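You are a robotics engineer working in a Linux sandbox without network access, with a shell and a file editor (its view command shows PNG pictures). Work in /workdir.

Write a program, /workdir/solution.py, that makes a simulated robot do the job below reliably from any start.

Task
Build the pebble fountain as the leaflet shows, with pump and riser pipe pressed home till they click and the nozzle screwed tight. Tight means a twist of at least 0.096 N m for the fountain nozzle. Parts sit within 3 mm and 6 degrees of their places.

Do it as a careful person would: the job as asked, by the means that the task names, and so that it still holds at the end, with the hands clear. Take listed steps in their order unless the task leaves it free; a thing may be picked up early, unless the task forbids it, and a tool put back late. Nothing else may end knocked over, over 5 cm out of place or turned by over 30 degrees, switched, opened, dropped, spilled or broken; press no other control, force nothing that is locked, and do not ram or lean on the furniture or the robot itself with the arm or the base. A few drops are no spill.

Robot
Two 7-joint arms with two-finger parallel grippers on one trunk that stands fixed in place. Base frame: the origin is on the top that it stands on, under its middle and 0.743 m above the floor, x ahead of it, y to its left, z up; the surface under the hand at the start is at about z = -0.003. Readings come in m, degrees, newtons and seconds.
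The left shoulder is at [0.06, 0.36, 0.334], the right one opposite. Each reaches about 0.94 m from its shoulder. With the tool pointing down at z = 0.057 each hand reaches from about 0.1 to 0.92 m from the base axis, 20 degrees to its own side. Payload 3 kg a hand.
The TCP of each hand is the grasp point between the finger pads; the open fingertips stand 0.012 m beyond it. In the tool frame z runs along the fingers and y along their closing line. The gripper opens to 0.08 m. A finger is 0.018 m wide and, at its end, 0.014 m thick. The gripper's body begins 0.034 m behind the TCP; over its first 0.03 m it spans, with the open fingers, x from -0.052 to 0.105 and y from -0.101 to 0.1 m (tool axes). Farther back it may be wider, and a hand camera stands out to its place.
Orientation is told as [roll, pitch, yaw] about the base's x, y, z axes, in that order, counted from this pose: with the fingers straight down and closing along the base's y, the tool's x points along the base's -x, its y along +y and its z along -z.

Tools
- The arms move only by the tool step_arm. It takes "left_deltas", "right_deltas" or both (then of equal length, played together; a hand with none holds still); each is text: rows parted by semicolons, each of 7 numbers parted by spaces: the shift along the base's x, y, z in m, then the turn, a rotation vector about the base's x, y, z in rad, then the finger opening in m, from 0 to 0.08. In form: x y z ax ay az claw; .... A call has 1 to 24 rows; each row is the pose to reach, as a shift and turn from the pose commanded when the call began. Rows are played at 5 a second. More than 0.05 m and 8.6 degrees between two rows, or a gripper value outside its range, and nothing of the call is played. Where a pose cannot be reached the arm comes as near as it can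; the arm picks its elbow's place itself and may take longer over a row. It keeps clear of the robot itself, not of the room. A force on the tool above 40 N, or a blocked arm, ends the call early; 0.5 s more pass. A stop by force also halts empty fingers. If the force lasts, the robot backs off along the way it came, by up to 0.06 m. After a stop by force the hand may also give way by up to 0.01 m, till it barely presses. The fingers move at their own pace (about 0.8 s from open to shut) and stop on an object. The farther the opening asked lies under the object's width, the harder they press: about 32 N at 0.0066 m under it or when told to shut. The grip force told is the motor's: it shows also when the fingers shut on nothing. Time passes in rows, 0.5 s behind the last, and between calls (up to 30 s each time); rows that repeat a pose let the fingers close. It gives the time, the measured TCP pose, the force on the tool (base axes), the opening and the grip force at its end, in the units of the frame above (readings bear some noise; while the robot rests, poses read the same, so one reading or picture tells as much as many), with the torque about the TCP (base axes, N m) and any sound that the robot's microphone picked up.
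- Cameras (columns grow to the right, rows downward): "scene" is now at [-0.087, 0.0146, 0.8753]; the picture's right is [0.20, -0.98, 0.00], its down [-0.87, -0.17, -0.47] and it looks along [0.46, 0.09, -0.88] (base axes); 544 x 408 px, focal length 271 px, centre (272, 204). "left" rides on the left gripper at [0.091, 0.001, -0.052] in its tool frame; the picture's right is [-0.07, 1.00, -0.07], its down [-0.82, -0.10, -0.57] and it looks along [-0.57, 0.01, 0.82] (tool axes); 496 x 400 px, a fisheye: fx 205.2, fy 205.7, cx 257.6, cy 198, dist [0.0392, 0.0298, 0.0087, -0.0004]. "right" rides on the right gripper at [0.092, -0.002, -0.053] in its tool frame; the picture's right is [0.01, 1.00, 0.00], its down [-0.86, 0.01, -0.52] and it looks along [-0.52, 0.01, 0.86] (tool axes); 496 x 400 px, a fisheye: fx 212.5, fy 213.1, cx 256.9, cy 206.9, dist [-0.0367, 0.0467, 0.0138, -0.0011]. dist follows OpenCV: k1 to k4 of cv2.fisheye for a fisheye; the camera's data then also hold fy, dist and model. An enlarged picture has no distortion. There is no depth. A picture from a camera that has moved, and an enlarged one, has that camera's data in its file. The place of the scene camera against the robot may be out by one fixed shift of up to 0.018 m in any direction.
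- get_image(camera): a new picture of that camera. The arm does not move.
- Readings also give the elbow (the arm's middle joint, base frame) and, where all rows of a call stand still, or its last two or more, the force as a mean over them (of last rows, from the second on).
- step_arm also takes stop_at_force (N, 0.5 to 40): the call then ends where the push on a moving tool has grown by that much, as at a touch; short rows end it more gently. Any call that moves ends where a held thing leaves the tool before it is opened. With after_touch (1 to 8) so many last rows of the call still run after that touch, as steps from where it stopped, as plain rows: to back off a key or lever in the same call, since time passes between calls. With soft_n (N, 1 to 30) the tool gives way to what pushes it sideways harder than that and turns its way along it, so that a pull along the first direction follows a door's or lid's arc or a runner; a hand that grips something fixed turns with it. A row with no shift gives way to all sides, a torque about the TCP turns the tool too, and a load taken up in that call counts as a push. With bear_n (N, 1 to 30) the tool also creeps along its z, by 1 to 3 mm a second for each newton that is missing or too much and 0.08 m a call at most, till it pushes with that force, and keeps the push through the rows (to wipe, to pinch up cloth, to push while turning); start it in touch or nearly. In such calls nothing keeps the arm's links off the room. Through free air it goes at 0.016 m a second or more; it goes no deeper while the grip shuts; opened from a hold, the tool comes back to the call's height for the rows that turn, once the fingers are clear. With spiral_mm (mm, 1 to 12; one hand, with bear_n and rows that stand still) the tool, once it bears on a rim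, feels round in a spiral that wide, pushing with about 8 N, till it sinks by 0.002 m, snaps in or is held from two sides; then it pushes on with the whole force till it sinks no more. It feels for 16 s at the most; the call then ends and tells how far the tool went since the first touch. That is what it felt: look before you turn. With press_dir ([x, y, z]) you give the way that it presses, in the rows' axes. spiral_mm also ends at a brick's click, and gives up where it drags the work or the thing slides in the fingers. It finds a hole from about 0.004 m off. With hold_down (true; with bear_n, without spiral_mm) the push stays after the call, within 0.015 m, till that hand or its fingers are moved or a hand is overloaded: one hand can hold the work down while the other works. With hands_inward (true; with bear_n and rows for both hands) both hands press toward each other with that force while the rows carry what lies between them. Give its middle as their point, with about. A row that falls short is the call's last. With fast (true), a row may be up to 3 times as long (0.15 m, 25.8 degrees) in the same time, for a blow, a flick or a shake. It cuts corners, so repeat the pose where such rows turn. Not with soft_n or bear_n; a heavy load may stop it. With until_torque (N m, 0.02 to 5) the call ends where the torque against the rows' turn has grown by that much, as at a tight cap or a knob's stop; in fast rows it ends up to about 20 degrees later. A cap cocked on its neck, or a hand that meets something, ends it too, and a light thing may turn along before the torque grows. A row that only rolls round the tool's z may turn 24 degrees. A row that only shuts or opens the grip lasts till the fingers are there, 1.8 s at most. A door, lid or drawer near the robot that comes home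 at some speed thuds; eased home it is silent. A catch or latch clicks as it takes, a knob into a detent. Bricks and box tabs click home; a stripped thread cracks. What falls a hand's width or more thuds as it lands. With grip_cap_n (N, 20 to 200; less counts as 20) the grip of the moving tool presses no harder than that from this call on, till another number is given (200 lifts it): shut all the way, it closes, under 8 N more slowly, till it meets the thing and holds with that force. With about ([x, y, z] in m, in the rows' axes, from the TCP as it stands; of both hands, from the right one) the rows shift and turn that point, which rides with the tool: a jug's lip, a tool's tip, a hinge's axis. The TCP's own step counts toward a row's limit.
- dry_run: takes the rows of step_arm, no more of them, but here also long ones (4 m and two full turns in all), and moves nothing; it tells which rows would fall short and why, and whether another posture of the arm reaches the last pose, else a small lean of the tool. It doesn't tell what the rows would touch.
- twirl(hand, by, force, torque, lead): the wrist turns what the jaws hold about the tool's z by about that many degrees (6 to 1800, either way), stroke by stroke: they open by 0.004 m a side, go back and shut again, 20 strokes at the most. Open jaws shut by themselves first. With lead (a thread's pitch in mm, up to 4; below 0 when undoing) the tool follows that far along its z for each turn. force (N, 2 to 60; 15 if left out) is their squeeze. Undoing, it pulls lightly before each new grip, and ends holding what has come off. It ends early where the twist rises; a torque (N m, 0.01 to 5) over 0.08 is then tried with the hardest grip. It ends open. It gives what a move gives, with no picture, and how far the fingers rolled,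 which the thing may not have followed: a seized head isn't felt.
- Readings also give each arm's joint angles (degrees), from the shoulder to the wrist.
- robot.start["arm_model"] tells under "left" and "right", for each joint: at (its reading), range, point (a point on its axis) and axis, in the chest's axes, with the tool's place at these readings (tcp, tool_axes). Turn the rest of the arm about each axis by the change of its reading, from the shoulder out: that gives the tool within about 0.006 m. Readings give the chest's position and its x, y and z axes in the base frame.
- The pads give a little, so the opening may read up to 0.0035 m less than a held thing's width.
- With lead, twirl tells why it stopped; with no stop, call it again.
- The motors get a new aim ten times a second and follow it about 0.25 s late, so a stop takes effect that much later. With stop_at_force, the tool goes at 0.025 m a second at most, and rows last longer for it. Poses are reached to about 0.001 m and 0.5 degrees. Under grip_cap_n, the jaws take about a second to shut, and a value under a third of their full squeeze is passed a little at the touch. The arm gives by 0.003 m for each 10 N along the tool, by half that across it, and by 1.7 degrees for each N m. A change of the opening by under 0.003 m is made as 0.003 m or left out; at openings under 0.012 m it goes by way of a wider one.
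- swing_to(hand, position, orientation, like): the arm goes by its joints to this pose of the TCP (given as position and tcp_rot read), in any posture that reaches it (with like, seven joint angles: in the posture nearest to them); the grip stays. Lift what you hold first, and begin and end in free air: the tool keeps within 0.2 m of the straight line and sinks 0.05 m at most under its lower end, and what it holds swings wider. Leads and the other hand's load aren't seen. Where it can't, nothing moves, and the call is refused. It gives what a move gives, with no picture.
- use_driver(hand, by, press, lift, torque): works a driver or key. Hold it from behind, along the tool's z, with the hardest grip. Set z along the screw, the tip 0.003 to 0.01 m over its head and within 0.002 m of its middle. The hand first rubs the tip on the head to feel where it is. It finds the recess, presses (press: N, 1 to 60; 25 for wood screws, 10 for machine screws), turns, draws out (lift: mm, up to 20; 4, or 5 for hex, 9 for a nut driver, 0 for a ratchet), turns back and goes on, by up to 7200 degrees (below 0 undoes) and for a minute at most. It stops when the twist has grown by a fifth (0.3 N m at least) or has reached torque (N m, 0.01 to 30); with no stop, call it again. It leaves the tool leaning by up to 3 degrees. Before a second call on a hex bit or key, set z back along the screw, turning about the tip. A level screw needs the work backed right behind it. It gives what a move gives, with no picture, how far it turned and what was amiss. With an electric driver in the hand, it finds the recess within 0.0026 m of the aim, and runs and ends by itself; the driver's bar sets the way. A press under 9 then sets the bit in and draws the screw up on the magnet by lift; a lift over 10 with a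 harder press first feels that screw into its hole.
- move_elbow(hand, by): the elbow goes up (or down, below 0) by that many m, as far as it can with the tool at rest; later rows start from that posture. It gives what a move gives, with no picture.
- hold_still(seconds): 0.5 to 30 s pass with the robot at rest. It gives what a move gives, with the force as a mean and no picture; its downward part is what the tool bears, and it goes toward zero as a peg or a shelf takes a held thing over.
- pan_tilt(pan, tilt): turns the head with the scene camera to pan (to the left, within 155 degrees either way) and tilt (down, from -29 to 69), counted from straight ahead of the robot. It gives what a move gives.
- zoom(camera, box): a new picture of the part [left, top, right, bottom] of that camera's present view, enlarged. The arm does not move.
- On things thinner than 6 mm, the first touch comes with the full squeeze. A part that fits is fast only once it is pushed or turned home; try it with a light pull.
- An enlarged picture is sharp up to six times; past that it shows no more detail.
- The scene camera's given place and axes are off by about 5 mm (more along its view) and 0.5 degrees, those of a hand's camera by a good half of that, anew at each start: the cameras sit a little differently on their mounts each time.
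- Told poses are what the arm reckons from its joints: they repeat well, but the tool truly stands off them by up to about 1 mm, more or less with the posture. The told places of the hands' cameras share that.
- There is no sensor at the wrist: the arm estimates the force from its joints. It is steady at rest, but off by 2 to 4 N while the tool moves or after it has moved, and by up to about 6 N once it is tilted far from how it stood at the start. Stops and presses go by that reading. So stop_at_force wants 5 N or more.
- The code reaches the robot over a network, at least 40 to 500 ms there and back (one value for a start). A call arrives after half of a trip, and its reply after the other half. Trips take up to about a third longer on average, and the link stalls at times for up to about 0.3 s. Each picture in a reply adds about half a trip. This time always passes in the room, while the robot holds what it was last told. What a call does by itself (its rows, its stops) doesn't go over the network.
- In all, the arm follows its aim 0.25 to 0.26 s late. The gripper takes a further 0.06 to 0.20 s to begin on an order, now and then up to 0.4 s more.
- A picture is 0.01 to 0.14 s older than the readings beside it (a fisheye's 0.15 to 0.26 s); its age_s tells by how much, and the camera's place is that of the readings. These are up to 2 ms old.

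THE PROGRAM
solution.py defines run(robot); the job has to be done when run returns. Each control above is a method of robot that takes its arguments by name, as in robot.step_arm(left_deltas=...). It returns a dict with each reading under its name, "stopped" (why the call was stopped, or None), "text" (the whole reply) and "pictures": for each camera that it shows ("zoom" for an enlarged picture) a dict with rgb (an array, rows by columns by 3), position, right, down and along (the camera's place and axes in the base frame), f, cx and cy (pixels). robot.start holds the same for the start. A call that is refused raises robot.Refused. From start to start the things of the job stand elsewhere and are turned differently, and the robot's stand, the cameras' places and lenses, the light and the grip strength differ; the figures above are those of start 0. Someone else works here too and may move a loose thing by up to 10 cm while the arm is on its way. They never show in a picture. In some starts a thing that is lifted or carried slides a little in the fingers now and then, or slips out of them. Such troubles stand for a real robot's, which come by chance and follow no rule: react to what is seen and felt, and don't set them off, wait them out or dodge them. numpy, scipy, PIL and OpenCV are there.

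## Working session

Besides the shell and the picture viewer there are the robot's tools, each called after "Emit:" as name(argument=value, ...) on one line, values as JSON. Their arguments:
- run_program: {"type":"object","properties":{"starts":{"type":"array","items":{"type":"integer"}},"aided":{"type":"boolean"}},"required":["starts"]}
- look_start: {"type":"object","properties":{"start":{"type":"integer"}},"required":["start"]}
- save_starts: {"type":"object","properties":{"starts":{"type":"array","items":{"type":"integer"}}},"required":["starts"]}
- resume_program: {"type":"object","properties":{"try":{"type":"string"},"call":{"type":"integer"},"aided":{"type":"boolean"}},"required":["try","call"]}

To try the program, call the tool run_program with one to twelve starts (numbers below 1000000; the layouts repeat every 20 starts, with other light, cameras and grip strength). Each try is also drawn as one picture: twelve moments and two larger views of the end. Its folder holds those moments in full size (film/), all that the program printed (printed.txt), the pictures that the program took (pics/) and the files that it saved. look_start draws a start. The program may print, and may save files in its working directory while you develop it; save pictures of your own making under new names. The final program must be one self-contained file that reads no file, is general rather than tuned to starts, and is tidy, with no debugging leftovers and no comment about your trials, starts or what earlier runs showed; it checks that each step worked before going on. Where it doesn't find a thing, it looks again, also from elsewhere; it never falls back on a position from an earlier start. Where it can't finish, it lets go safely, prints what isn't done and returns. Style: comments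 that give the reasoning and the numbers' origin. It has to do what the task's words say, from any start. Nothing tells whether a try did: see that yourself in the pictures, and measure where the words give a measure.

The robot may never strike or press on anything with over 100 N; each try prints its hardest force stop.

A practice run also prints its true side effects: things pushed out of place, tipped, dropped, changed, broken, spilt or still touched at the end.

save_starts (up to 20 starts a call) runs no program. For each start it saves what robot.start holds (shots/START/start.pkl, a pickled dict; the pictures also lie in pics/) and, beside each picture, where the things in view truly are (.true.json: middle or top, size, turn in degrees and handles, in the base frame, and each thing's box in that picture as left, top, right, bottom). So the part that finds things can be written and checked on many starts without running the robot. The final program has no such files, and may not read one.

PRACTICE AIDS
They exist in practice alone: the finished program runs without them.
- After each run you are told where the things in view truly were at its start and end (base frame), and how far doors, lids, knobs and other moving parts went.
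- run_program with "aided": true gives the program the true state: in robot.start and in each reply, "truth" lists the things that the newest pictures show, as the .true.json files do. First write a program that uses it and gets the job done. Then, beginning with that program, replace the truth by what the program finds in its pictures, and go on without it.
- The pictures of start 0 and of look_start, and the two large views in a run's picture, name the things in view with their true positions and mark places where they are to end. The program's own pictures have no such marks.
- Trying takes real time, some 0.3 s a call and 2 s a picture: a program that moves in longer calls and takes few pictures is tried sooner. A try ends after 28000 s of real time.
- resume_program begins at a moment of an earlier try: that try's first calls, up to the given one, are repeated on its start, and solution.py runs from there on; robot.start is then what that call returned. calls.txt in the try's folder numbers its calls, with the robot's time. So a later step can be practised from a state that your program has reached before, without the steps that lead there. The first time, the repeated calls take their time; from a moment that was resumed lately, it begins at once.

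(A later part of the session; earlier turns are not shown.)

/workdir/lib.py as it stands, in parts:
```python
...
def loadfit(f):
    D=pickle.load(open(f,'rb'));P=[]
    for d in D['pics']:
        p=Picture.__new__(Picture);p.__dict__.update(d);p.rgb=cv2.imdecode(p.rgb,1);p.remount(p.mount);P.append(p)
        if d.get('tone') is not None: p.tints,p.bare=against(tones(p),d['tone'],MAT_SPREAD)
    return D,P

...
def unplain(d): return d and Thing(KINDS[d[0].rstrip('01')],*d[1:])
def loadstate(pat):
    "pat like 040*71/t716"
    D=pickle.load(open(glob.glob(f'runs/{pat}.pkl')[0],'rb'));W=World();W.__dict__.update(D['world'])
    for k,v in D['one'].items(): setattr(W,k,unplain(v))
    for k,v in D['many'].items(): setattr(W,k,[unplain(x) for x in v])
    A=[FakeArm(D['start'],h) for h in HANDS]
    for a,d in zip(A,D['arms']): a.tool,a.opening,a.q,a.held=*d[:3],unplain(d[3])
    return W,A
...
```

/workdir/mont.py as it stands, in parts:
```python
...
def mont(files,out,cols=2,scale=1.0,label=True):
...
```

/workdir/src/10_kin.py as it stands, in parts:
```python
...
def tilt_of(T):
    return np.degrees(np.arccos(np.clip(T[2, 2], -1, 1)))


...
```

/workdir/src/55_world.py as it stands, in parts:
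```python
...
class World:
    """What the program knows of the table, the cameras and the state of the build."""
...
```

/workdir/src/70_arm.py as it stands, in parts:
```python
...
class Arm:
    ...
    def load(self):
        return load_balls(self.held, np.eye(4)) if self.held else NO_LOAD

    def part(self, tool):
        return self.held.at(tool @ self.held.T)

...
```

```bash
cd /workdir && cat > sc.py <<'EOF'
import sys,re,glob
for d in sorted(glob.glob('runs/%s'%sys.argv[1])):
    print('---',d[5:]);seen=[];last=None
    for l in open(d+'/log.txt'):
        if not re.search(r'^!!|RESULT|in sized|in plan',l): continue
        l=re.sub(r'array|[()]|,','',l.strip());l=re.sub(r'\.(?=[ \]])','',l);l=re.sub(r' +',' ',l).replace('in ','',1).replace('[ ','[').replace(' pebble','')
        if l.startswith('sized'):
            v=[float(x) for x in re.findall(r'-?[\d.]+',l)]
            key=(l.split()[1],v[0]>.5,v[2],v[3],v[4])
            if any(k[:2]==key[:2] and (abs(k[2]-key[2])<15 or not key[1]) and abs(k[3]-key[3])+abs(k[4]-key[4])<(6 if key[1] else 40) for k in seen): continue
            seen.append(key)
        if l.startswith('plan') and ' fit ' in l: continue
        if l!=last: print(l[:120])
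        last=l
EOF
python3 sc.py '057*16[23]'
```

```text
--- 057_start162
plan 16.2 stage left lean 30 [0.2 -0.22 -0.01] [0.61 0.32 -0.01] 1s
plan 18.4 stage left lean 10 [0.11 0.18 -0.01] [0.61 0.32 -0.01] 5s
plan 18.3 stage left lean 10 [0.11 0.18 -0.01] [0.61 0.32 -0.01] 2s
sized yellow q 0.76 col 0.75 tilt 91 [314 -40 22] None
sized filter q 0.23 col 0.20 tilt 34 [513 314 5] [511 321 3] 90
sized filter q 0.06 col 0.04 tilt 0 [432 45 -0] [511 321 3] 90
sized pump q 0.37 col 0.45 tilt 67 [413 48 17] None
plan none yellow
!! no yellow can be reached
sized filter q 0.15 col 0.12 tilt 28 [43 -31 61] [185 -439 10] 0
sized pump q 0.37 col 0.24 tilt 70 [45 11 8] [414 45 20] 90
plan none yellow
!! no yellow can be reached
sized filter q 0.08 col 0.11 tilt 24 [163 -288 72] [185 -439 10] 0
sized pump q 0.18 col 0.15 tilt 32 [-49 432 -6] None
plan none yellow
!! no yellow can be reached
RESULT yellow:False/2
sized pump q 0.51 col 0.24 tilt 0 [17 31 -3] None
plan 22.5 stage left lean 60 [0.51 0.31 -0.01] [0.67 0.14 -0.01] 3s
plan none filter
!! no filter can be reached
sized filter q 0.04 col 0.05 tilt 0 [265 230 -5] [511 321 3] 90
sized pump q 0.03 col 0.07 tilt 80 [-17 455 67] None
plan 15.5 stage left lean 30 [0.52 0.32 -0.01] [0.19 -0.09 -0.01] 2s
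plan 18.9 stage left lean 30 [0.51 0.33 -0.01] [0.19 -0.09 -0.01] 2s
plan 15.7 stage left lean 30 [0.52 0.32 -0.01] [0.19 -0.09 -0.01] 2s
plan 18.8 stage left lean 30 [0.51 0.33 -0.01] [0.19 -0.09 -0.01] 2s
plan 15.7 stage left lean 30 [0.52 0.32 -0.01] [0.19 -0.09 -0.01] 2s
plan 18.9 stage left lean 30 [0.51 0.33 -0.01] [0.19 -0.09 -0.01] 2s
plan 15.7 stage left lean 30 [0.52 0.32 -0.01] [0.19 -0.09 -0.01] 2s
plan 18.9 stage left lean 30 [0.51 0.33 -0.01] [0.19 -0.09 -0.01] 2s
plan 15.7 stage left lean 30 [0.52 0.32 -0.01] [0.19 -0.09 -0.01] 2s
plan 18.9 stage left lean 30 [0.51 0.33 -0.01] [0.19 -0.09 -0.01] 2s
plan 15.7 stage left lean 30 [0.52 0.32 -0.01] [0.19 -0.09 -0.01] 2s
plan 18.9 stage left lean 30 [0.51 0.33 -0.01] [0.19 -0.09 -0.01] 2s
!! no hand gets a good hold of the filter
sized filter q 0.69 col 0.71 tilt 90 [511 321 3] [511 321 3] 90
sized pump q 0.57 col 0.28 tilt 11 [34 15 6] [414 45 20] 90
plan 26.0 right left lean 45 [0.53 0.31 0 ] None 1s
sized filter q 0.86 col 0.71 tilt 89 [601 411 3] [600 411 3] 90
plan 25.8 right left lean 45 [0.6 0.39 0 ] None 1s
plan 25.8 right left lean 45 [0.6 0.39 0 ] None 0s
plan 25.8 right left lean 45 [0.6 0.39 0 ] None 1s
plan 25.8 right left lean 45 [0.6 0.39 0 ] None 0s
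plan 25.8 right left lean 45 [0.6 0.39 0 ] None 1s
!! the filter slipped out of the fingers
RESULT filter:False/2
sized pump q 0.03 col 0.09 tilt 82 [125 -260 74] None
plan none pump
!! no pump is to be seen
sized pump q 0.62 col 0.39 tilt 66 [39 6 -6] None
plan none pump
!! no pump can be reached
sized pump q 0.04 col 0.08 tilt 0 [62 -261 81] None
sized pump q 0.13 col 0.22 tilt 89 [-1 -267 21] None
plan none pump
!! no pump is to be seen
RESULT pump:False/2
sized tea light q 0.71 col 0.54 tilt 0 [305 95 64] [305 94 64] 0
sized grey q 0.55 col 0.66 tilt 0 [223 -273 1] [223 -272 2] 0
sized black q 0.83 col 0.71 tilt 179 [512 -133 0] [513 -133 1] 180
RESULT tea li:tilt0/0
plan 18.1 drag left lean 25 [0.22 -0.27 -0.01] [0.28 -0.27 -0.01] 4s
sized grey q 0.64 col 0.63 tilt 0 [281 -275 1] [281 -273 2] 0
RESULT grey p:tilt0/0
plan 29.0 right right lean 30 [0.51 -0.13 0.01] None 1s
sized black q 0.44 col 0.70 tilt 87 [304 -428 4] [339 -430 38] 86
!! the black did not stay where it was put
sized black q 0.32 col 0.54 tilt 122 [417 44 21] [339 -430 38] 86
sized black q 0.94 col 0.63 tilt 178 [287 -436 -1] [339 -430 38] 86
plan 26.3 right right lean 45 [0.29 -0.44 0.01] None 2s
sized black q 0.70 col 0.62 tilt 90 [211 60 13] [212 59 14] 90
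plan 20.4 right right lean 30 [0.22 0.06 0.01] None 3s
sized black q 0.76 col 0.69 tilt 0 [510 -456 0] [511 -455 1] 0
RESULT black :tilt0/1
--- 057_start163
sized ring q 0.23 col 0.25 tilt 35 [244 -31 6] [338 -181 12] 0
sized ring q 0.44 col 0.29 tilt 4 [340 -181 19] [338 -181 12] 0
sized white q 0.25 col 0.34 tilt 144 [73 802 18] [393 -161 24] 0
sized white q 0.25 col 0.31 tilt 145 [89 720 18] [393 -161 24] 0
sized filter q 0.30 col 0.24 tilt 0 [297 -57 15] [299 -53 7] 90
sized filter q 0.00 col 0.00 tilt 75 [259 -805 32] [299 -53 7] 90
sized filter q 0.24 col 0.17 tilt 0 [149 -280 11] [299 -53 7] 90
!! the ring is not where it seemed to be
sized white q 0.34 col 0.31 tilt 91 [301 -45 19] [393 -161 24] 0
sized white q 0.46 col 0.44 tilt 87 [432 -80 56] [393 -161 24] 0
plan none ring
!! no ring is to be seen
sized white q 0.52 col 0.53 tilt 94 [432 -79 37] [393 -161 24] 0
!! the ring is not where it seemed to be
RESULT ring:False/2
sized white q 0.47 col 0.44 tilt 82 [361 -323 32] [393 -161 24] 0
sized filter q 0.17 col 0.19 tilt 78 [9 -42 50] [157 71 13] 0
plan none white
!! no white is to be seen
sized white q 0.54 col 0.39 tilt 90 [444 -315 28] [393 -161 24] 0
plan 19.5 right right lean 30 [0.44 -0.31 0.03] None 3s
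!! the white slipped out of the fingers
sized white q 0.00 col 0.01 tilt 104 [-122 93 71] [394 -142 16] 3
sized filter q 0.06 col 0.07 tilt 40 [689 -178 43] [299 -53 7] 90
plan none white
!! no white is to be seen
RESULT white :False/2
!! the filter is not where it seemed to be
sized filter q 0.00 col 0.00 tilt 32 [181 917 74] [157 71 13] 0
plan none filter
!! no filter is to be seen
sized filter q 0.01 col 0.02 tilt 0 [439 -361 17] [299 -53 7] 90
!! the filter is not where it seemed to be
RESULT filter:False/2
!! pre tea light the fingers did not close on the tea light
sized yellow q 0.68 col 0.74 tilt 174 [301 -31 3] None
sized black q 0.93 col 0.77 tilt 177 [615 -426 6] [516 -666 5] 0
plan 35.4 drag left lean 0 [0.3 -0.03 0.01] [0.29 -0 0.01] 1s
sized yellow q 0.80 col 0.69 tilt 174 [290 -4 4] None
plan 28.2 right right lean 30 [0.29 -0 0.01] None 3s
sized yellow q 0.89 col 0.70 tilt 174 [352 90 3] None
plan 27.3 right right lean 45 [0.35 0.09 0.01] None 3s
sized yellow q 0.51 col 0.62 tilt 91 [384 102 9] None
plan 19.7 right right lean 20 [0.38 0.11 0.01] None 5s
sized yellow q 0.63 col 0.71 tilt 91 [678 6 17] None
plan 13.1 right right lean 45 [0.68 0 0.02] None 2s
sized yellow q 0.72 col 0.70 tilt 0 [350 89 3] None
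RESULT yellow:tiltNone/0
plan none tea light
!! no tea light is to be seen
sized tea light q 0.29 col 0.28 tilt 93 [442 -348 52] [401 -368 5] 0
sized tea light q 0.43 col 0.38 tilt 91 [335 -337 45] [401 -368 5] 0
sized tea light q 0.28 col 0.50 tilt 116 [83 711 7] [578 -260 5] 0
plan none tea light
!! no tea light is to be seen
sized tea light q 0.67 col 0.38 tilt 0 [402 -368 5] [401 -368 5] 0
plan 22.0 drag right lean 56 [0.4 -0.37 -0 ] [0.37 -0.38 -0 ] 1s
plan 30.0 drag right lean 56 [0.4 -0.37 -0 ] [0.37 -0.37 -0 ] 1s
sized tea light q 0.83 col 0.44 tilt 0 [393 -371 5] [401 -368 5] 0
RESULT tea li:tilt0/2
plan 34.6 drag right lean 0 [0.61 -0.43 0.01] [0.55 -0.43 0.01] 1s
sized black q 0.82 col 0.75 tilt 179 [555 -425 4] [555 -426 5] 180
plan 28.0 right right lean 30 [0.56 -0.42 0.01] None 1s
sized black q 0.67 col 0.79 tilt 88 [619 118 19] [619 118 18] 90
plan 19.8 right right lean 45 [0.62 0.11 0.02] None 3s
sized black q 0.82 col 0.81 tilt 0 [641 13 4] [642 13 5] 0
plan 17.1 drag right lean 0 [0.64 0.01 -0 ] [0.63 0.04 -0 ] 3s
sized black q 0.79 col 0.81 tilt 0 [630 40 4] [631 40 5] 0
RESULT black :tilt0/0
```

```bash
cd /workdir && cat src/30_fit.py | sed -n 1,180p; cat mont.py
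```

```text
# ---------------------------------------------------------------- edge models

def circle(radius, z, n=48, x=0.0, squash=1.0):
    a = np.arange(n) * 2 * np.pi / n
    return np.c_[x + radius * np.cos(a), squash * radius * np.sin(a), np.full(n, float(z))]


def rectangle(hx, hy, z, x=0.0):
    return np.array([[x + hx, hy, z], [x - hx, hy, z], [x - hx, -hy, z], [x + hx, -hy, z]], float)


def lathe(*profile):
    return np.concatenate([circle(r, z) for r, z in profile])


def slab(hx, hy, low, high, x=0.0, y=0.0):
    return np.r_[rectangle(hx, hy, low, x), rectangle(hx, hy, high, x)] + [0, y, 0]


def rounded_box(hx, hy, low, high, corner, fillet):
    arc = [(corner - fillet * (1 - np.cos(a)), fillet * (1 - np.sin(a))) for a in np.radians([0, 30, 60, 90])]
    post = np.concatenate([circle(r, z, 12) for r, drop in arc for z in (low + drop, high - drop)])
    return (rectangle(hx - corner, hy - corner, 0)[:, None] + post).reshape(-1, 3)


def along_loop(corners, n, view=np.zeros(3)):
    """n points on a closed polygon, evenly spaced as seen along `view`, with its directions there."""
    sides = np.roll(corners, -1, 0) - corners
    lengths = np.linalg.norm(sides - np.outer(sides @ view, view), axis=1)
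    ends = np.cumsum(lengths)
    at = (np.arange(n) + 0.5) * ends[-1] / n
    i = np.searchsorted(ends, at)
    return corners[i] + sides[i] * (1 - (ends[i] - at) / lengths[i])[:, None], unit(sides[i])


def outline(cloud, n=64):
    """The silhouette of a convex cloud, as a function of the eye's place."""
    middle = cloud.mean(0)

    def edges(eye):
        view = unit(middle - eye)
        c = (cloud - eye) @ np.c_[np.linalg.svd(view[None])[2][1:].T, view]
        hull = cv2.convexHull(np.float32(1000 * c[:, :2] / c[:, 2:]), returnPoints=False)
        return along_loop(cloud[hull[:, 0]], n, view)
    return edges


def rim(corners, n=32, side=0):
    """A level edge that shows from above: all of it, or only where its outside (1) or inside (-1) faces the eye."""
    points, directions = along_loop(corners, n)

    def edges(eye):
        keep = (side * np.sum(np.cross(directions, UP) * (eye - points), 1) >= 0) & (eye[2] > points[:, 2])
        return points[keep], directions[keep]
    return edges


def only(edges, test):
    """The edges at those points x, y, z that pass the test."""
    def some(eye):
        points, directions = edges(eye)
        return points[test(*points.T)], directions[test(*points.T)]
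    return some


def line(a, b):
    """A straight edge, less its corners."""
    points = np.linspace(a, b, int(np.linalg.norm(b - a)))[1:-1]
    return lambda eye: (points, np.tile(unit(b - a), (len(points), 1)))


def fingertips(opening):
    """The edges of the dark pads and their white backs, in the tool's frame, as the hand's camera sees them."""
    edges = np.array([[[8.75, 9.2, 8.8], [8.75, 9.3, -5.3]], [[8.75, 13.8, 9.3], [8.75, 14.15, -5.4]],
                      [[8.75, 8, -5.5], [-8.75, 8.3, -5.2]], [[-8.75, 8.3, -5.2], [-8.75, 0, -5.2]],
                      [[-8.75, 0, -5.2], [-8.75, 0, 1.4]], [[6.7, 0, 11.4], [6.7, 13, 11.4]]]) + [0, 500 * opening, 0]
    return [line(*edge * [1, side, 1]) for edge in edges for side in (1, -1)]


def model_edges(shape, T, scale, picture):
    """Points and directions, in the base frame, of a shape (a list of edges in mm) at pose T."""
    size = scale / 1000
    found = [edges(apply(inverse(T), picture.eye) / size) for edges in shape]
    points, directions = (np.concatenate(x) for x in zip(*found))
    return apply(T, points * size), directions @ T[:3, :3].T


def edge_pixels(picture, points, directions):
    pixels = picture.project(points)
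    tangents = unit(picture.project(points + 1e-4 * directions) - pixels)
    return pixels, tangents[..., ::-1] * [1, -1]


def pixels_per_mm(picture, point):
    view = unit(point - picture.eye)
    across = np.cross(view, picture.T[:3, :2].T)
    steps = picture.project(point + 0.001 * unit(across)) - picture.project(point)
    return np.linalg.norm(steps, axis=1).mean()


def seek_edges(picture, image, pixels, normals, reach):
    """Along each normal, the offset (px) and contrast of the best edge within about `reach` px."""
    steps = np.arange(-int(2 * reach) - 2, int(2 * reach) + 3.0)
    line = pixels[:, None] + steps[:, None] * normals[:, None]
    tangents = (normals[:, ::-1] * [1, -1])[:, None]
    profile = sum(picture.sample(line + k * tangents, image) for k in (-2, 0, 2)) / 3
    slope = np.linalg.norm((profile[:, 2:] - profile[:, :-2]) @ OPPONENT.T, axis=2)
    before, here, after = slope[:, :-2], slope[:, 1:-1], slope[:, 2:]
    steps = steps[2:-2]
    worth = here * (here >= before) * (here >= after) / (profile[:, 2:-2].mean(2) + DARK_LEVEL)
    pick = np.arange(len(pixels)), np.argmax(np.sqrt(worth) * np.exp(-0.5 * (steps / reach) ** 2), 1)
    bend = np.maximum(2 * here[pick] - before[pick] - after[pick], 1e-6)
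    return steps[pick[1]] + np.clip((after[pick] - before[pick]) / (2 * bend), -1, 1), worth[pick]


def nudged(T, by):
    """T shifted by by[:3] (mm) and turned about its own origin by by[3:6] (degrees)."""
    return pose(T[:3, 3] + by[:3] / 1000, from_rotvec(np.radians(by[3:6])) @ T[:3, :3])


def doubt(across=0.0, height=0.0, tilt=0.0, yaw=0.0, size=0.0, mount=(0.0, 0.0, 0.0)):
    """How far a first guess may be out, in mm, degrees and percent; for the mount: shift, aim and roll."""
    return np.r_[across, across, height, tilt, tilt, yaw, size, np.repeat(mount, (3, 2, 1))] + 1e-5


class Fit:
    """A shape laid onto the edges in some pictures, by robust least squares.

    `reach` (mm) is how far from the first guess edges are sought; it narrows round by round.
    `support` is the share of the shape's visible edges that the pictures then bear out.
    """

    def __init__(self, shape, pictures, T, scale, sigma, reach=3.0):
        self.shape, self.pictures = shape, pictures
        images = [picture.smooth() for picture in pictures]
        mounts = [picture.mount for picture in pictures]
        x = np.zeros(len(sigma))
        reaches = np.r_[reach, np.geomspace(reach, 0.3, 2 + int(2.5 * np.log(reach / 0.3))), 0.3]
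        for k, reach in enumerate(np.r_[reaches, 0.3]):
            self.T, self.scale = nudged(T, x), scale * (1 + x[6] / 100)
            for picture, mount in zip(pictures, mounts):
                picture.remount(nudged(mount, x[7:]))
            parts = [self.equations(*pair, reach) for pair in zip(pictures, images)]
            J, miss, contrast = (np.concatenate(column) for column in zip(*parts))
            if k == len(reaches):
                break
            step = np.zeros(len(x))
            for spread in (4.0, 2.0, 1.0, 1.0):
                weight = (contrast / (contrast + 0.05)) ** 2 / (spread + (miss - J @ step) ** 2)
                normal = J.T @ (weight[:, None] * J) + np.diag(sigma ** -2.0)
                step = np.linalg.solve(normal, J.T @ (weight * miss) - x / sigma**2)
            x += step
        self.moved, self.count = x, len(miss)
        self.seen = len(miss) / sum(len(model_edges(shape, self.T, 1, picture)[0]) for picture in pictures)
        self.support = np.sum((contrast > 0.03) & (abs(miss) < 2.5)) / max(len(miss), 20)
        self.closeness = np.sum((contrast > 0.03) / (1 + miss**2)) / max(len(miss), 20)

    def equations(self, picture, image, reach):
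        """For each edge point: how the unknowns move it, how far off it lies, and its contrast."""
        points, directions = model_edges(self.shape, self.T, self.scale, picture)
        pixels, normals = edge_pixels(picture, points, directions)
        seen = picture.shows(points)
        if not seen.any():
            return np.zeros((0, 13)), np.zeros(0), np.zeros(0)
        points, pixels, normals = points[seen], pixels[seen], normals[seen]
        reach = max(1.5, reach * pixels_per_mm(picture, points.mean(0)))
        miss, contrast = seek_edges(picture, image, pixels, normals, reach)
        moved = picture.project(points[:, None] + 1e-4 * np.eye(3)) - pixels[:, None]
        slope = 10 * np.sum(moved * normals[:, None], 2)  # px for each mm of shift
        arm, ray = (1000 * (points - T[:3, 3]) for T in (self.T, picture.carrier))
        axes = picture.carrier[:3, :3]
        J = np.c_[slope, np.radians(np.cross(arm, slope)), np.sum(arm * slope, 1) / 100,
                  -slope @ axes, -np.radians(np.cross(ray, slope)) @ axes]
        return J / (0.3 * reach), miss / (0.3 * reach), contrast
import sys,cv2,numpy as np
def mont(files,out,cols=2,scale=1.0,label=True):
    ims=[]
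    for f in files:
        im=cv2.imread(f) if isinstance(f,str) else f
        if scale!=1: im=cv2.resize(im,None,fx=scale,fy=scale,interpolation=cv2.INTER_CUBIC if scale>1 else cv2.INTER_AREA)
        if label and isinstance(f,str):
            t=f.replace('runs/','').replace('/pics','').replace('.png','').replace('shots/','')[-30:]
            cv2.putText(im,t,(2,12),0,0.4,(0,0,0),3);cv2.putText(im,t,(2,12),0,0.4,(0,255,255),1)
        ims.append(im)
    h=max(i.shape[0] for i in ims);w=max(i.shape[1] for i in ims)
    rows=(len(ims)+cols-1)//cols
    M=np.zeros((rows*h,cols*w,3),np.uint8)
    for k,i in enumerate(ims):
        M[k//cols*h:k//cols*h+i.shape[0],k%cols*w:k%cols*w+i.shape[1]]=i
    cv2.imwrite(out,M)
if __name__=='__main__':
    mont(sys.argv[4:],sys.argv[1],int(sys.argv[2]),float(sys.argv[3]))
```

```bash
cd /workdir && cat src/20_cam.py; ls runs/057*/f*_sized.pkl | wc -l; df -h /workdir | tail -1
```

```text
# ---------------------------------------------------------------- pictures

DARK_LEVEL = 12.0  # grey levels added before the logarithm, to keep down the grain in the dark
# Hue counts double against lightness: an edge in hue is never a shadow's.
OPPONENT = np.array([[1 / 3, 1 / 3, 1 / 3], [1.5, -1.5, 0], [0.5, 0.5, -1]], np.float32)


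class Picture:
    """A picture with its camera.

    `mount` corrects the camera's told pose, in the frame of the `carrier` (a hand, or the camera itself).
    The boxes in `screens`, at first those of the `robot`, hide what is behind them.
    """

    def __init__(self, data, carrier=None, mount=np.eye(4), robot=(), whole=True):
        self.rgb = np.ascontiguousarray(data["rgb"], np.uint8)
        self.size = np.array(self.rgb.shape[1::-1])
        told = pose(data["position"], np.array([data["right"], data["down"], data["along"]]).T)
        self.carrier = told if carrier is None else carrier
        self.bracket = inverse(self.carrier) @ told
        self.remount(mount)
        self.focal = np.array([data["f"], data.get("fy", data["f"])])
        self.centre = np.array([data["cx"], data["cy"]]) - 0.5  # told from the picture's corner
        self.dist = data.get("dist")
        self.robot, self.screens, self.whole = robot, list(robot), whole
        self.tints = self.bare = None

    def remount(self, mount):
        self.mount, self.T = mount, self.carrier @ mount @ self.bracket

    @property
    def eye(self):
        return self.T[:3, 3]

    def project(self, points):
        """Pixels of base-frame points; those behind the camera land far outside."""
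        c = (np.asarray(points, float) - self.eye) @ self.T[:3, :3]
        if self.dist is None:
            return self.centre + self.focal * c[..., :2] / np.maximum(c[..., 2:], 1e-4)
        r = np.hypot(c[..., 0], c[..., 1]) + 1e-12
        a = np.minimum(np.arctan2(r, c[..., 2]), 1.6)
        a = a * np.polyval(np.r_[self.dist[::-1], 1], a * a)
        return self.centre + self.focal * c[..., :2] * (a / r)[..., None]

    def holds(self, pixels, margin=4):
        inside = np.all((pixels >= margin) & (pixels <= self.size - 1 - margin), -1)
        if self.dist is not None:  # a fisheye's picture ends at a circle nearly as wide as its frame
            inside &= np.linalg.norm(pixels - self.centre, axis=-1) < 0.47 * self.size[0]
        return inside

    def shows(self, points, screens=None):
        """Which points lie in the picture with no screen between them and the lens."""
        seen = self.holds(self.project(points))
        if len(points) and self.screens:
            boxes, middle = np.array(screens or self.screens), points.mean(0)
            aside = np.cross(boxes[:, :3, 3] - self.eye, unit(middle - self.eye))
            room = np.linalg.norm(aside, axis=1) - np.linalg.norm(boxes[:, :3, :3], axis=(1, 2))
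            housing = 0.02 / np.linalg.norm(points - self.eye, axis=1)
            for into in np.linalg.inv(boxes[room < np.linalg.norm(points - middle, axis=1).max()]):
                rays = into[:3, :3] @ (points - self.eye).T + 1e-12
                closest, half = -apply(into, self.eye)[:, None] / rays, 1 / abs(rays)
                enter, leave = (closest - half).max(0), (closest + half).min(0)
                seen &= (enter < housing) | (enter > np.minimum(leave, 1))
        return seen

    def frame(self, points):
        """The box for an enlarged picture of some points."""
        pixels = self.project(points)
        low = np.clip(pixels.min(0), 0, self.size - 40)
        return np.r_[low, np.clip(pixels.max(0), low + 40, self.size)].astype(int).tolist()

    def sample(self, pixels, image):
        if not pixels.size:
            return np.zeros(pixels.shape[:2] + image.shape[2:])
        return cv2.remap(image, np.clip(pixels, -9, 9999).astype(np.float32), None, cv2.INTER_LINEAR,
                         borderMode=cv2.BORDER_REPLICATE)

    def marked(self, points, mask):
        """A mask's values at the pixels of some points; nought outside the picture."""
        pixels = self.project(points)
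        u = np.clip(np.rint(pixels), 0, self.size - 1).astype(int)
        return mask[u[..., 1], u[..., 0]] * self.holds(pixels, 0)

    def silhouette(self, clouds, grow=0):
        """The mask of some convex clouds, grown by so many pixels."""
        mask = np.zeros(self.rgb.shape[:2], np.uint8)
        for cloud in clouds:
            if self.dist is not None and len(cloud) < 10:  # a fisheye bends long straight edges
                cloud = np.linspace(cloud[:, None], cloud[None], 7).reshape(-1, 3)
            pixels = self.project(cloud)
            if self.holds(pixels, 0).any():
                cv2.fillConvexPoly(mask, cv2.convexHull(np.rint(pixels.clip(-9999, 9999)).astype(np.int32)), 1)
        return cv2.dilate(mask, disc(grow)) > 0

    def smooth(self, blur=1.0):
        return cv2.GaussianBlur(self.rgb.astype(np.float32), (0, 0), blur)


def disc(radius):
    steps = np.arange(-int(radius + 0.5), int(radius + 0.5) + 1)
    return np.uint8(np.hypot(*np.meshgrid(steps, steps)) <= radius + 0.5)
174
/dev/vda        252G   13G   69G  16% /
```

```bash
cd /workdir && cat > t13.py <<'EOF'
exec(open('lib.py').read())
def sizedcases(pat):
    out=[];keys=[]
    for f in sorted(glob.glob(f'runs/{pat}/f*_sized.pkl')):
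        D=pickle.load(open(f,'rb'));part=unplain(D['part']);tr=D['truth']
        there=bool(tr) and np.linalg.norm(tr['centre']-part.middle)<.05
        at=np.array(tr['centre']) if there else part.middle;key=(f[5:17],part.kind.name,there)
        if sum(k==key and np.linalg.norm(a-at)<(.004 if there else .03) for k,a in keys)>=1: continue
        keys.append((key,at));out.append((f,there))
    return out
def loadsized(f):
    D,P=loadfit(f);W=World();part=unplain(D['part']);W.tints[part.kind]=np.float32(D['tints'])
    run=os.path.dirname(f);W.basin=loadstate(sorted(glob.glob(run+'/s*.pkl'))[0][5:-4])[0].basin;W.loose=[unplain(t) for t in D['known']]
    for p in P: p.robot=p.screens
    return D,P,W,part
if __name__=='__main__' and len(sys.argv)>1 and sys.argv[1]=='list':
    for f,there in sizedcases(sys.argv[2]):
        D=pickle.load(open(f,'rb'));part=unplain(D['part']);tr=D['truth'];s=part.at(D['T'])
        if there and np.linalg.norm(tr['centre']-s.middle)<.004 and abs(tilt_of(s.T)-tr['tilt'])<6: continue
        print(f[14:-10],part.kind.name[:6],'T' if there else '-','%.2f'%D['support'],(1000*s.middle).round().astype(int),'%.0f'%tilt_of(s.T),there and tr['tilt'])
EOF
./py t13.py list '057*'
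```

```text
160/f00_016 yellow - 0.62 [487 -35   4] 0 False
160/f00_050 white  - 0.44 [48 58 -6] 98 False
160/f00_051 white  - 0.30 [158 122  31] 171 False
160/f00_052 cup - 0.62 [38 59  5] 176 False
160/f00_053 grey p - 0.59 [153 123   5] 0 False
160/f00_058 white  - 0.27 [153 121  31] 152 False
160/f00_069 cup T 0.53 [ 428 -158    6] 136 0
160/f00_072 cup T 0.30 [ 375 -153   14] 109 0
160/f00_074 grey p T 0.58 [153 123   5] 0 180
161/f00_016 yellow - 0.83 [413 206  19] 16 False
161/f00_017 pump - 0.94 [117 138  13] 0 False
161/f00_021 yellow - 0.64 [507  -3   5] 0 False
161/f00_030 filter T 0.84 [ 250 -168   14] 0 180
161/f00_042 ring T 0.33 [487 159  13] 86 0
161/f00_043 ring - 0.29 [618 -62  70] 88 False
161/f00_045 nozzle - 0.54 [492 154  10] 89 False
161/f00_047 ring - 0.27 [492 527   5] 97 False
161/f00_048 ring - 0.27 [621 -64  80] 78 False
161/f00_055 ring - 0.27 [660 -89  63] 87 False
161/f00_056 ring - 0.27 [407 299   4] 87 False
161/f00_069 nozzle - 0.27 [610 120  69] 92 False
161/f00_073 nozzle - 0.33 [ 496 -487   50] 98 False
161/f00_074 nozzle - 0.19 [623 -62  80] 171 False
162/f00_019 yellow - 0.76 [314 -40  22] 91 False
162/f00_020 filter T 0.34 [513 314   5] 34 90
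162/f00_021 filter - 0.44 [432  45   0] 0 False
162/f00_022 pump - 0.37 [413  48  17] 67 False
162/f00_025 filter - 0.37 [ 43 -31  61] 28 False
162/f00_027 pump - 0.45 [45 11  8] 70 False
162/f00_032 filter - 0.21 [ 163 -288   72] 24 False
162/f00_034 pump - 0.36 [-49 432  -6] 32 False
162/f00_039 pump - 0.64 [17 31 -3] 0 False
162/f00_044 filter - 0.24 [265 230  -5] 0 False
162/f00_046 pump - 0.16 [-17 455  67] 80 False
162/f00_083 pump - 0.08 [ 125 -260   74] 82 False
162/f00_087 pump - 0.62 [39  6 -6] 66 False
162/f00_089 pump - 0.15 [  62 -261   81] 0 False
162/f00_090 pump - 0.17 [  -1 -267   21] 89 False
162/f00_110 black  T 0.44 [ 304 -428    4] 87 86
162/f00_111 black  - 0.32 [417  44  21] 122 False
162/f00_112 black  - 0.94 [ 287 -436   -1] 178 False
163/f00_015 ring - 0.27 [244 -31   6] 35 False
163/f00_016 ring T 0.47 [ 340 -181   19] 4 0
163/f00_017 white  - 0.25 [ 73 802  18] 144 False
163/f00_018 white  - 0.25 [ 89 720  18] 145 False
163/f00_019 filter T 0.38 [297 -57  15] 0 90
163/f00_020 filter - 0.19 [ 259 -805   32] 75 False
163/f00_021 filter - 0.43 [ 149 -280   11] 0 False
163/f00_024 white  - 0.34 [301 -45  19] 91 False
163/f00_025 white  - 0.46 [432 -80  56] 87 False
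163/f00_031 white  - 0.52 [432 -79  37] 94 False
163/f00_035 white  - 0.47 [ 361 -323   32] 82 False
163/f00_039 filter - 0.27 [  9 -42  50] 78 False
163/f00_041 white  - 0.54 [ 444 -315   28] 90 False
163/f00_049 white  - 0.16 [-122   93   71] 104 False
163/f00_052 filter - 0.28 [ 689 -178   43] 40 False
163/f00_056 filter - 0.09 [181 917  74] 32 False
163/f00_061 filter - 0.20 [ 439 -361   17] 0 False
163/f00_066 yellow - 0.68 [301 -31   3] 174 False
163/f00_070 black  - 0.93 [ 615 -426    6] 177 False
163/f00_075 yellow - 0.89 [352  90   3] 174 False
163/f00_081 yellow - 0.63 [678   6  17] 91 False
163/f00_088 tea li - 0.31 [ 442 -348   52] 93 False
163/f00_089 tea li - 0.43 [ 335 -337   45] 91 False
163/f00_090 tea li - 0.28 [ 83 711   7] 116 False
```

```bash
cd /workdir && cat > v.sh <<'EOF'
#!/bin/sh
# v.sh RUN cols start/fit ... : montage of overlays
r=$1;c=$2;shift;shift;fs=""
for a in "$@"; do fs="$fs $(ls runs/${r}_start${a%/*}/f*_${a#*/}_*.jpg | head -1)"; done
./py -c "
from mont import mont;import sys
mont(sys.argv[1:],'tmp/a.png',$c,1,False)" $fs
EOF
chmod +x v.sh; cat py; ./v.sh 057 5 160/069 160/072 161/042 161/045 162/020 162/022 162/039 162/110 162/112 163/016 163/019 163/031 163/041 163/089 162/019
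```

```text
#!/bin/sh
cd /workdir
OPENBLAS_NUM_THREADS=1 PYTHONPATH=/workdir:$PYTHONPATH exec python3 "$@"
```

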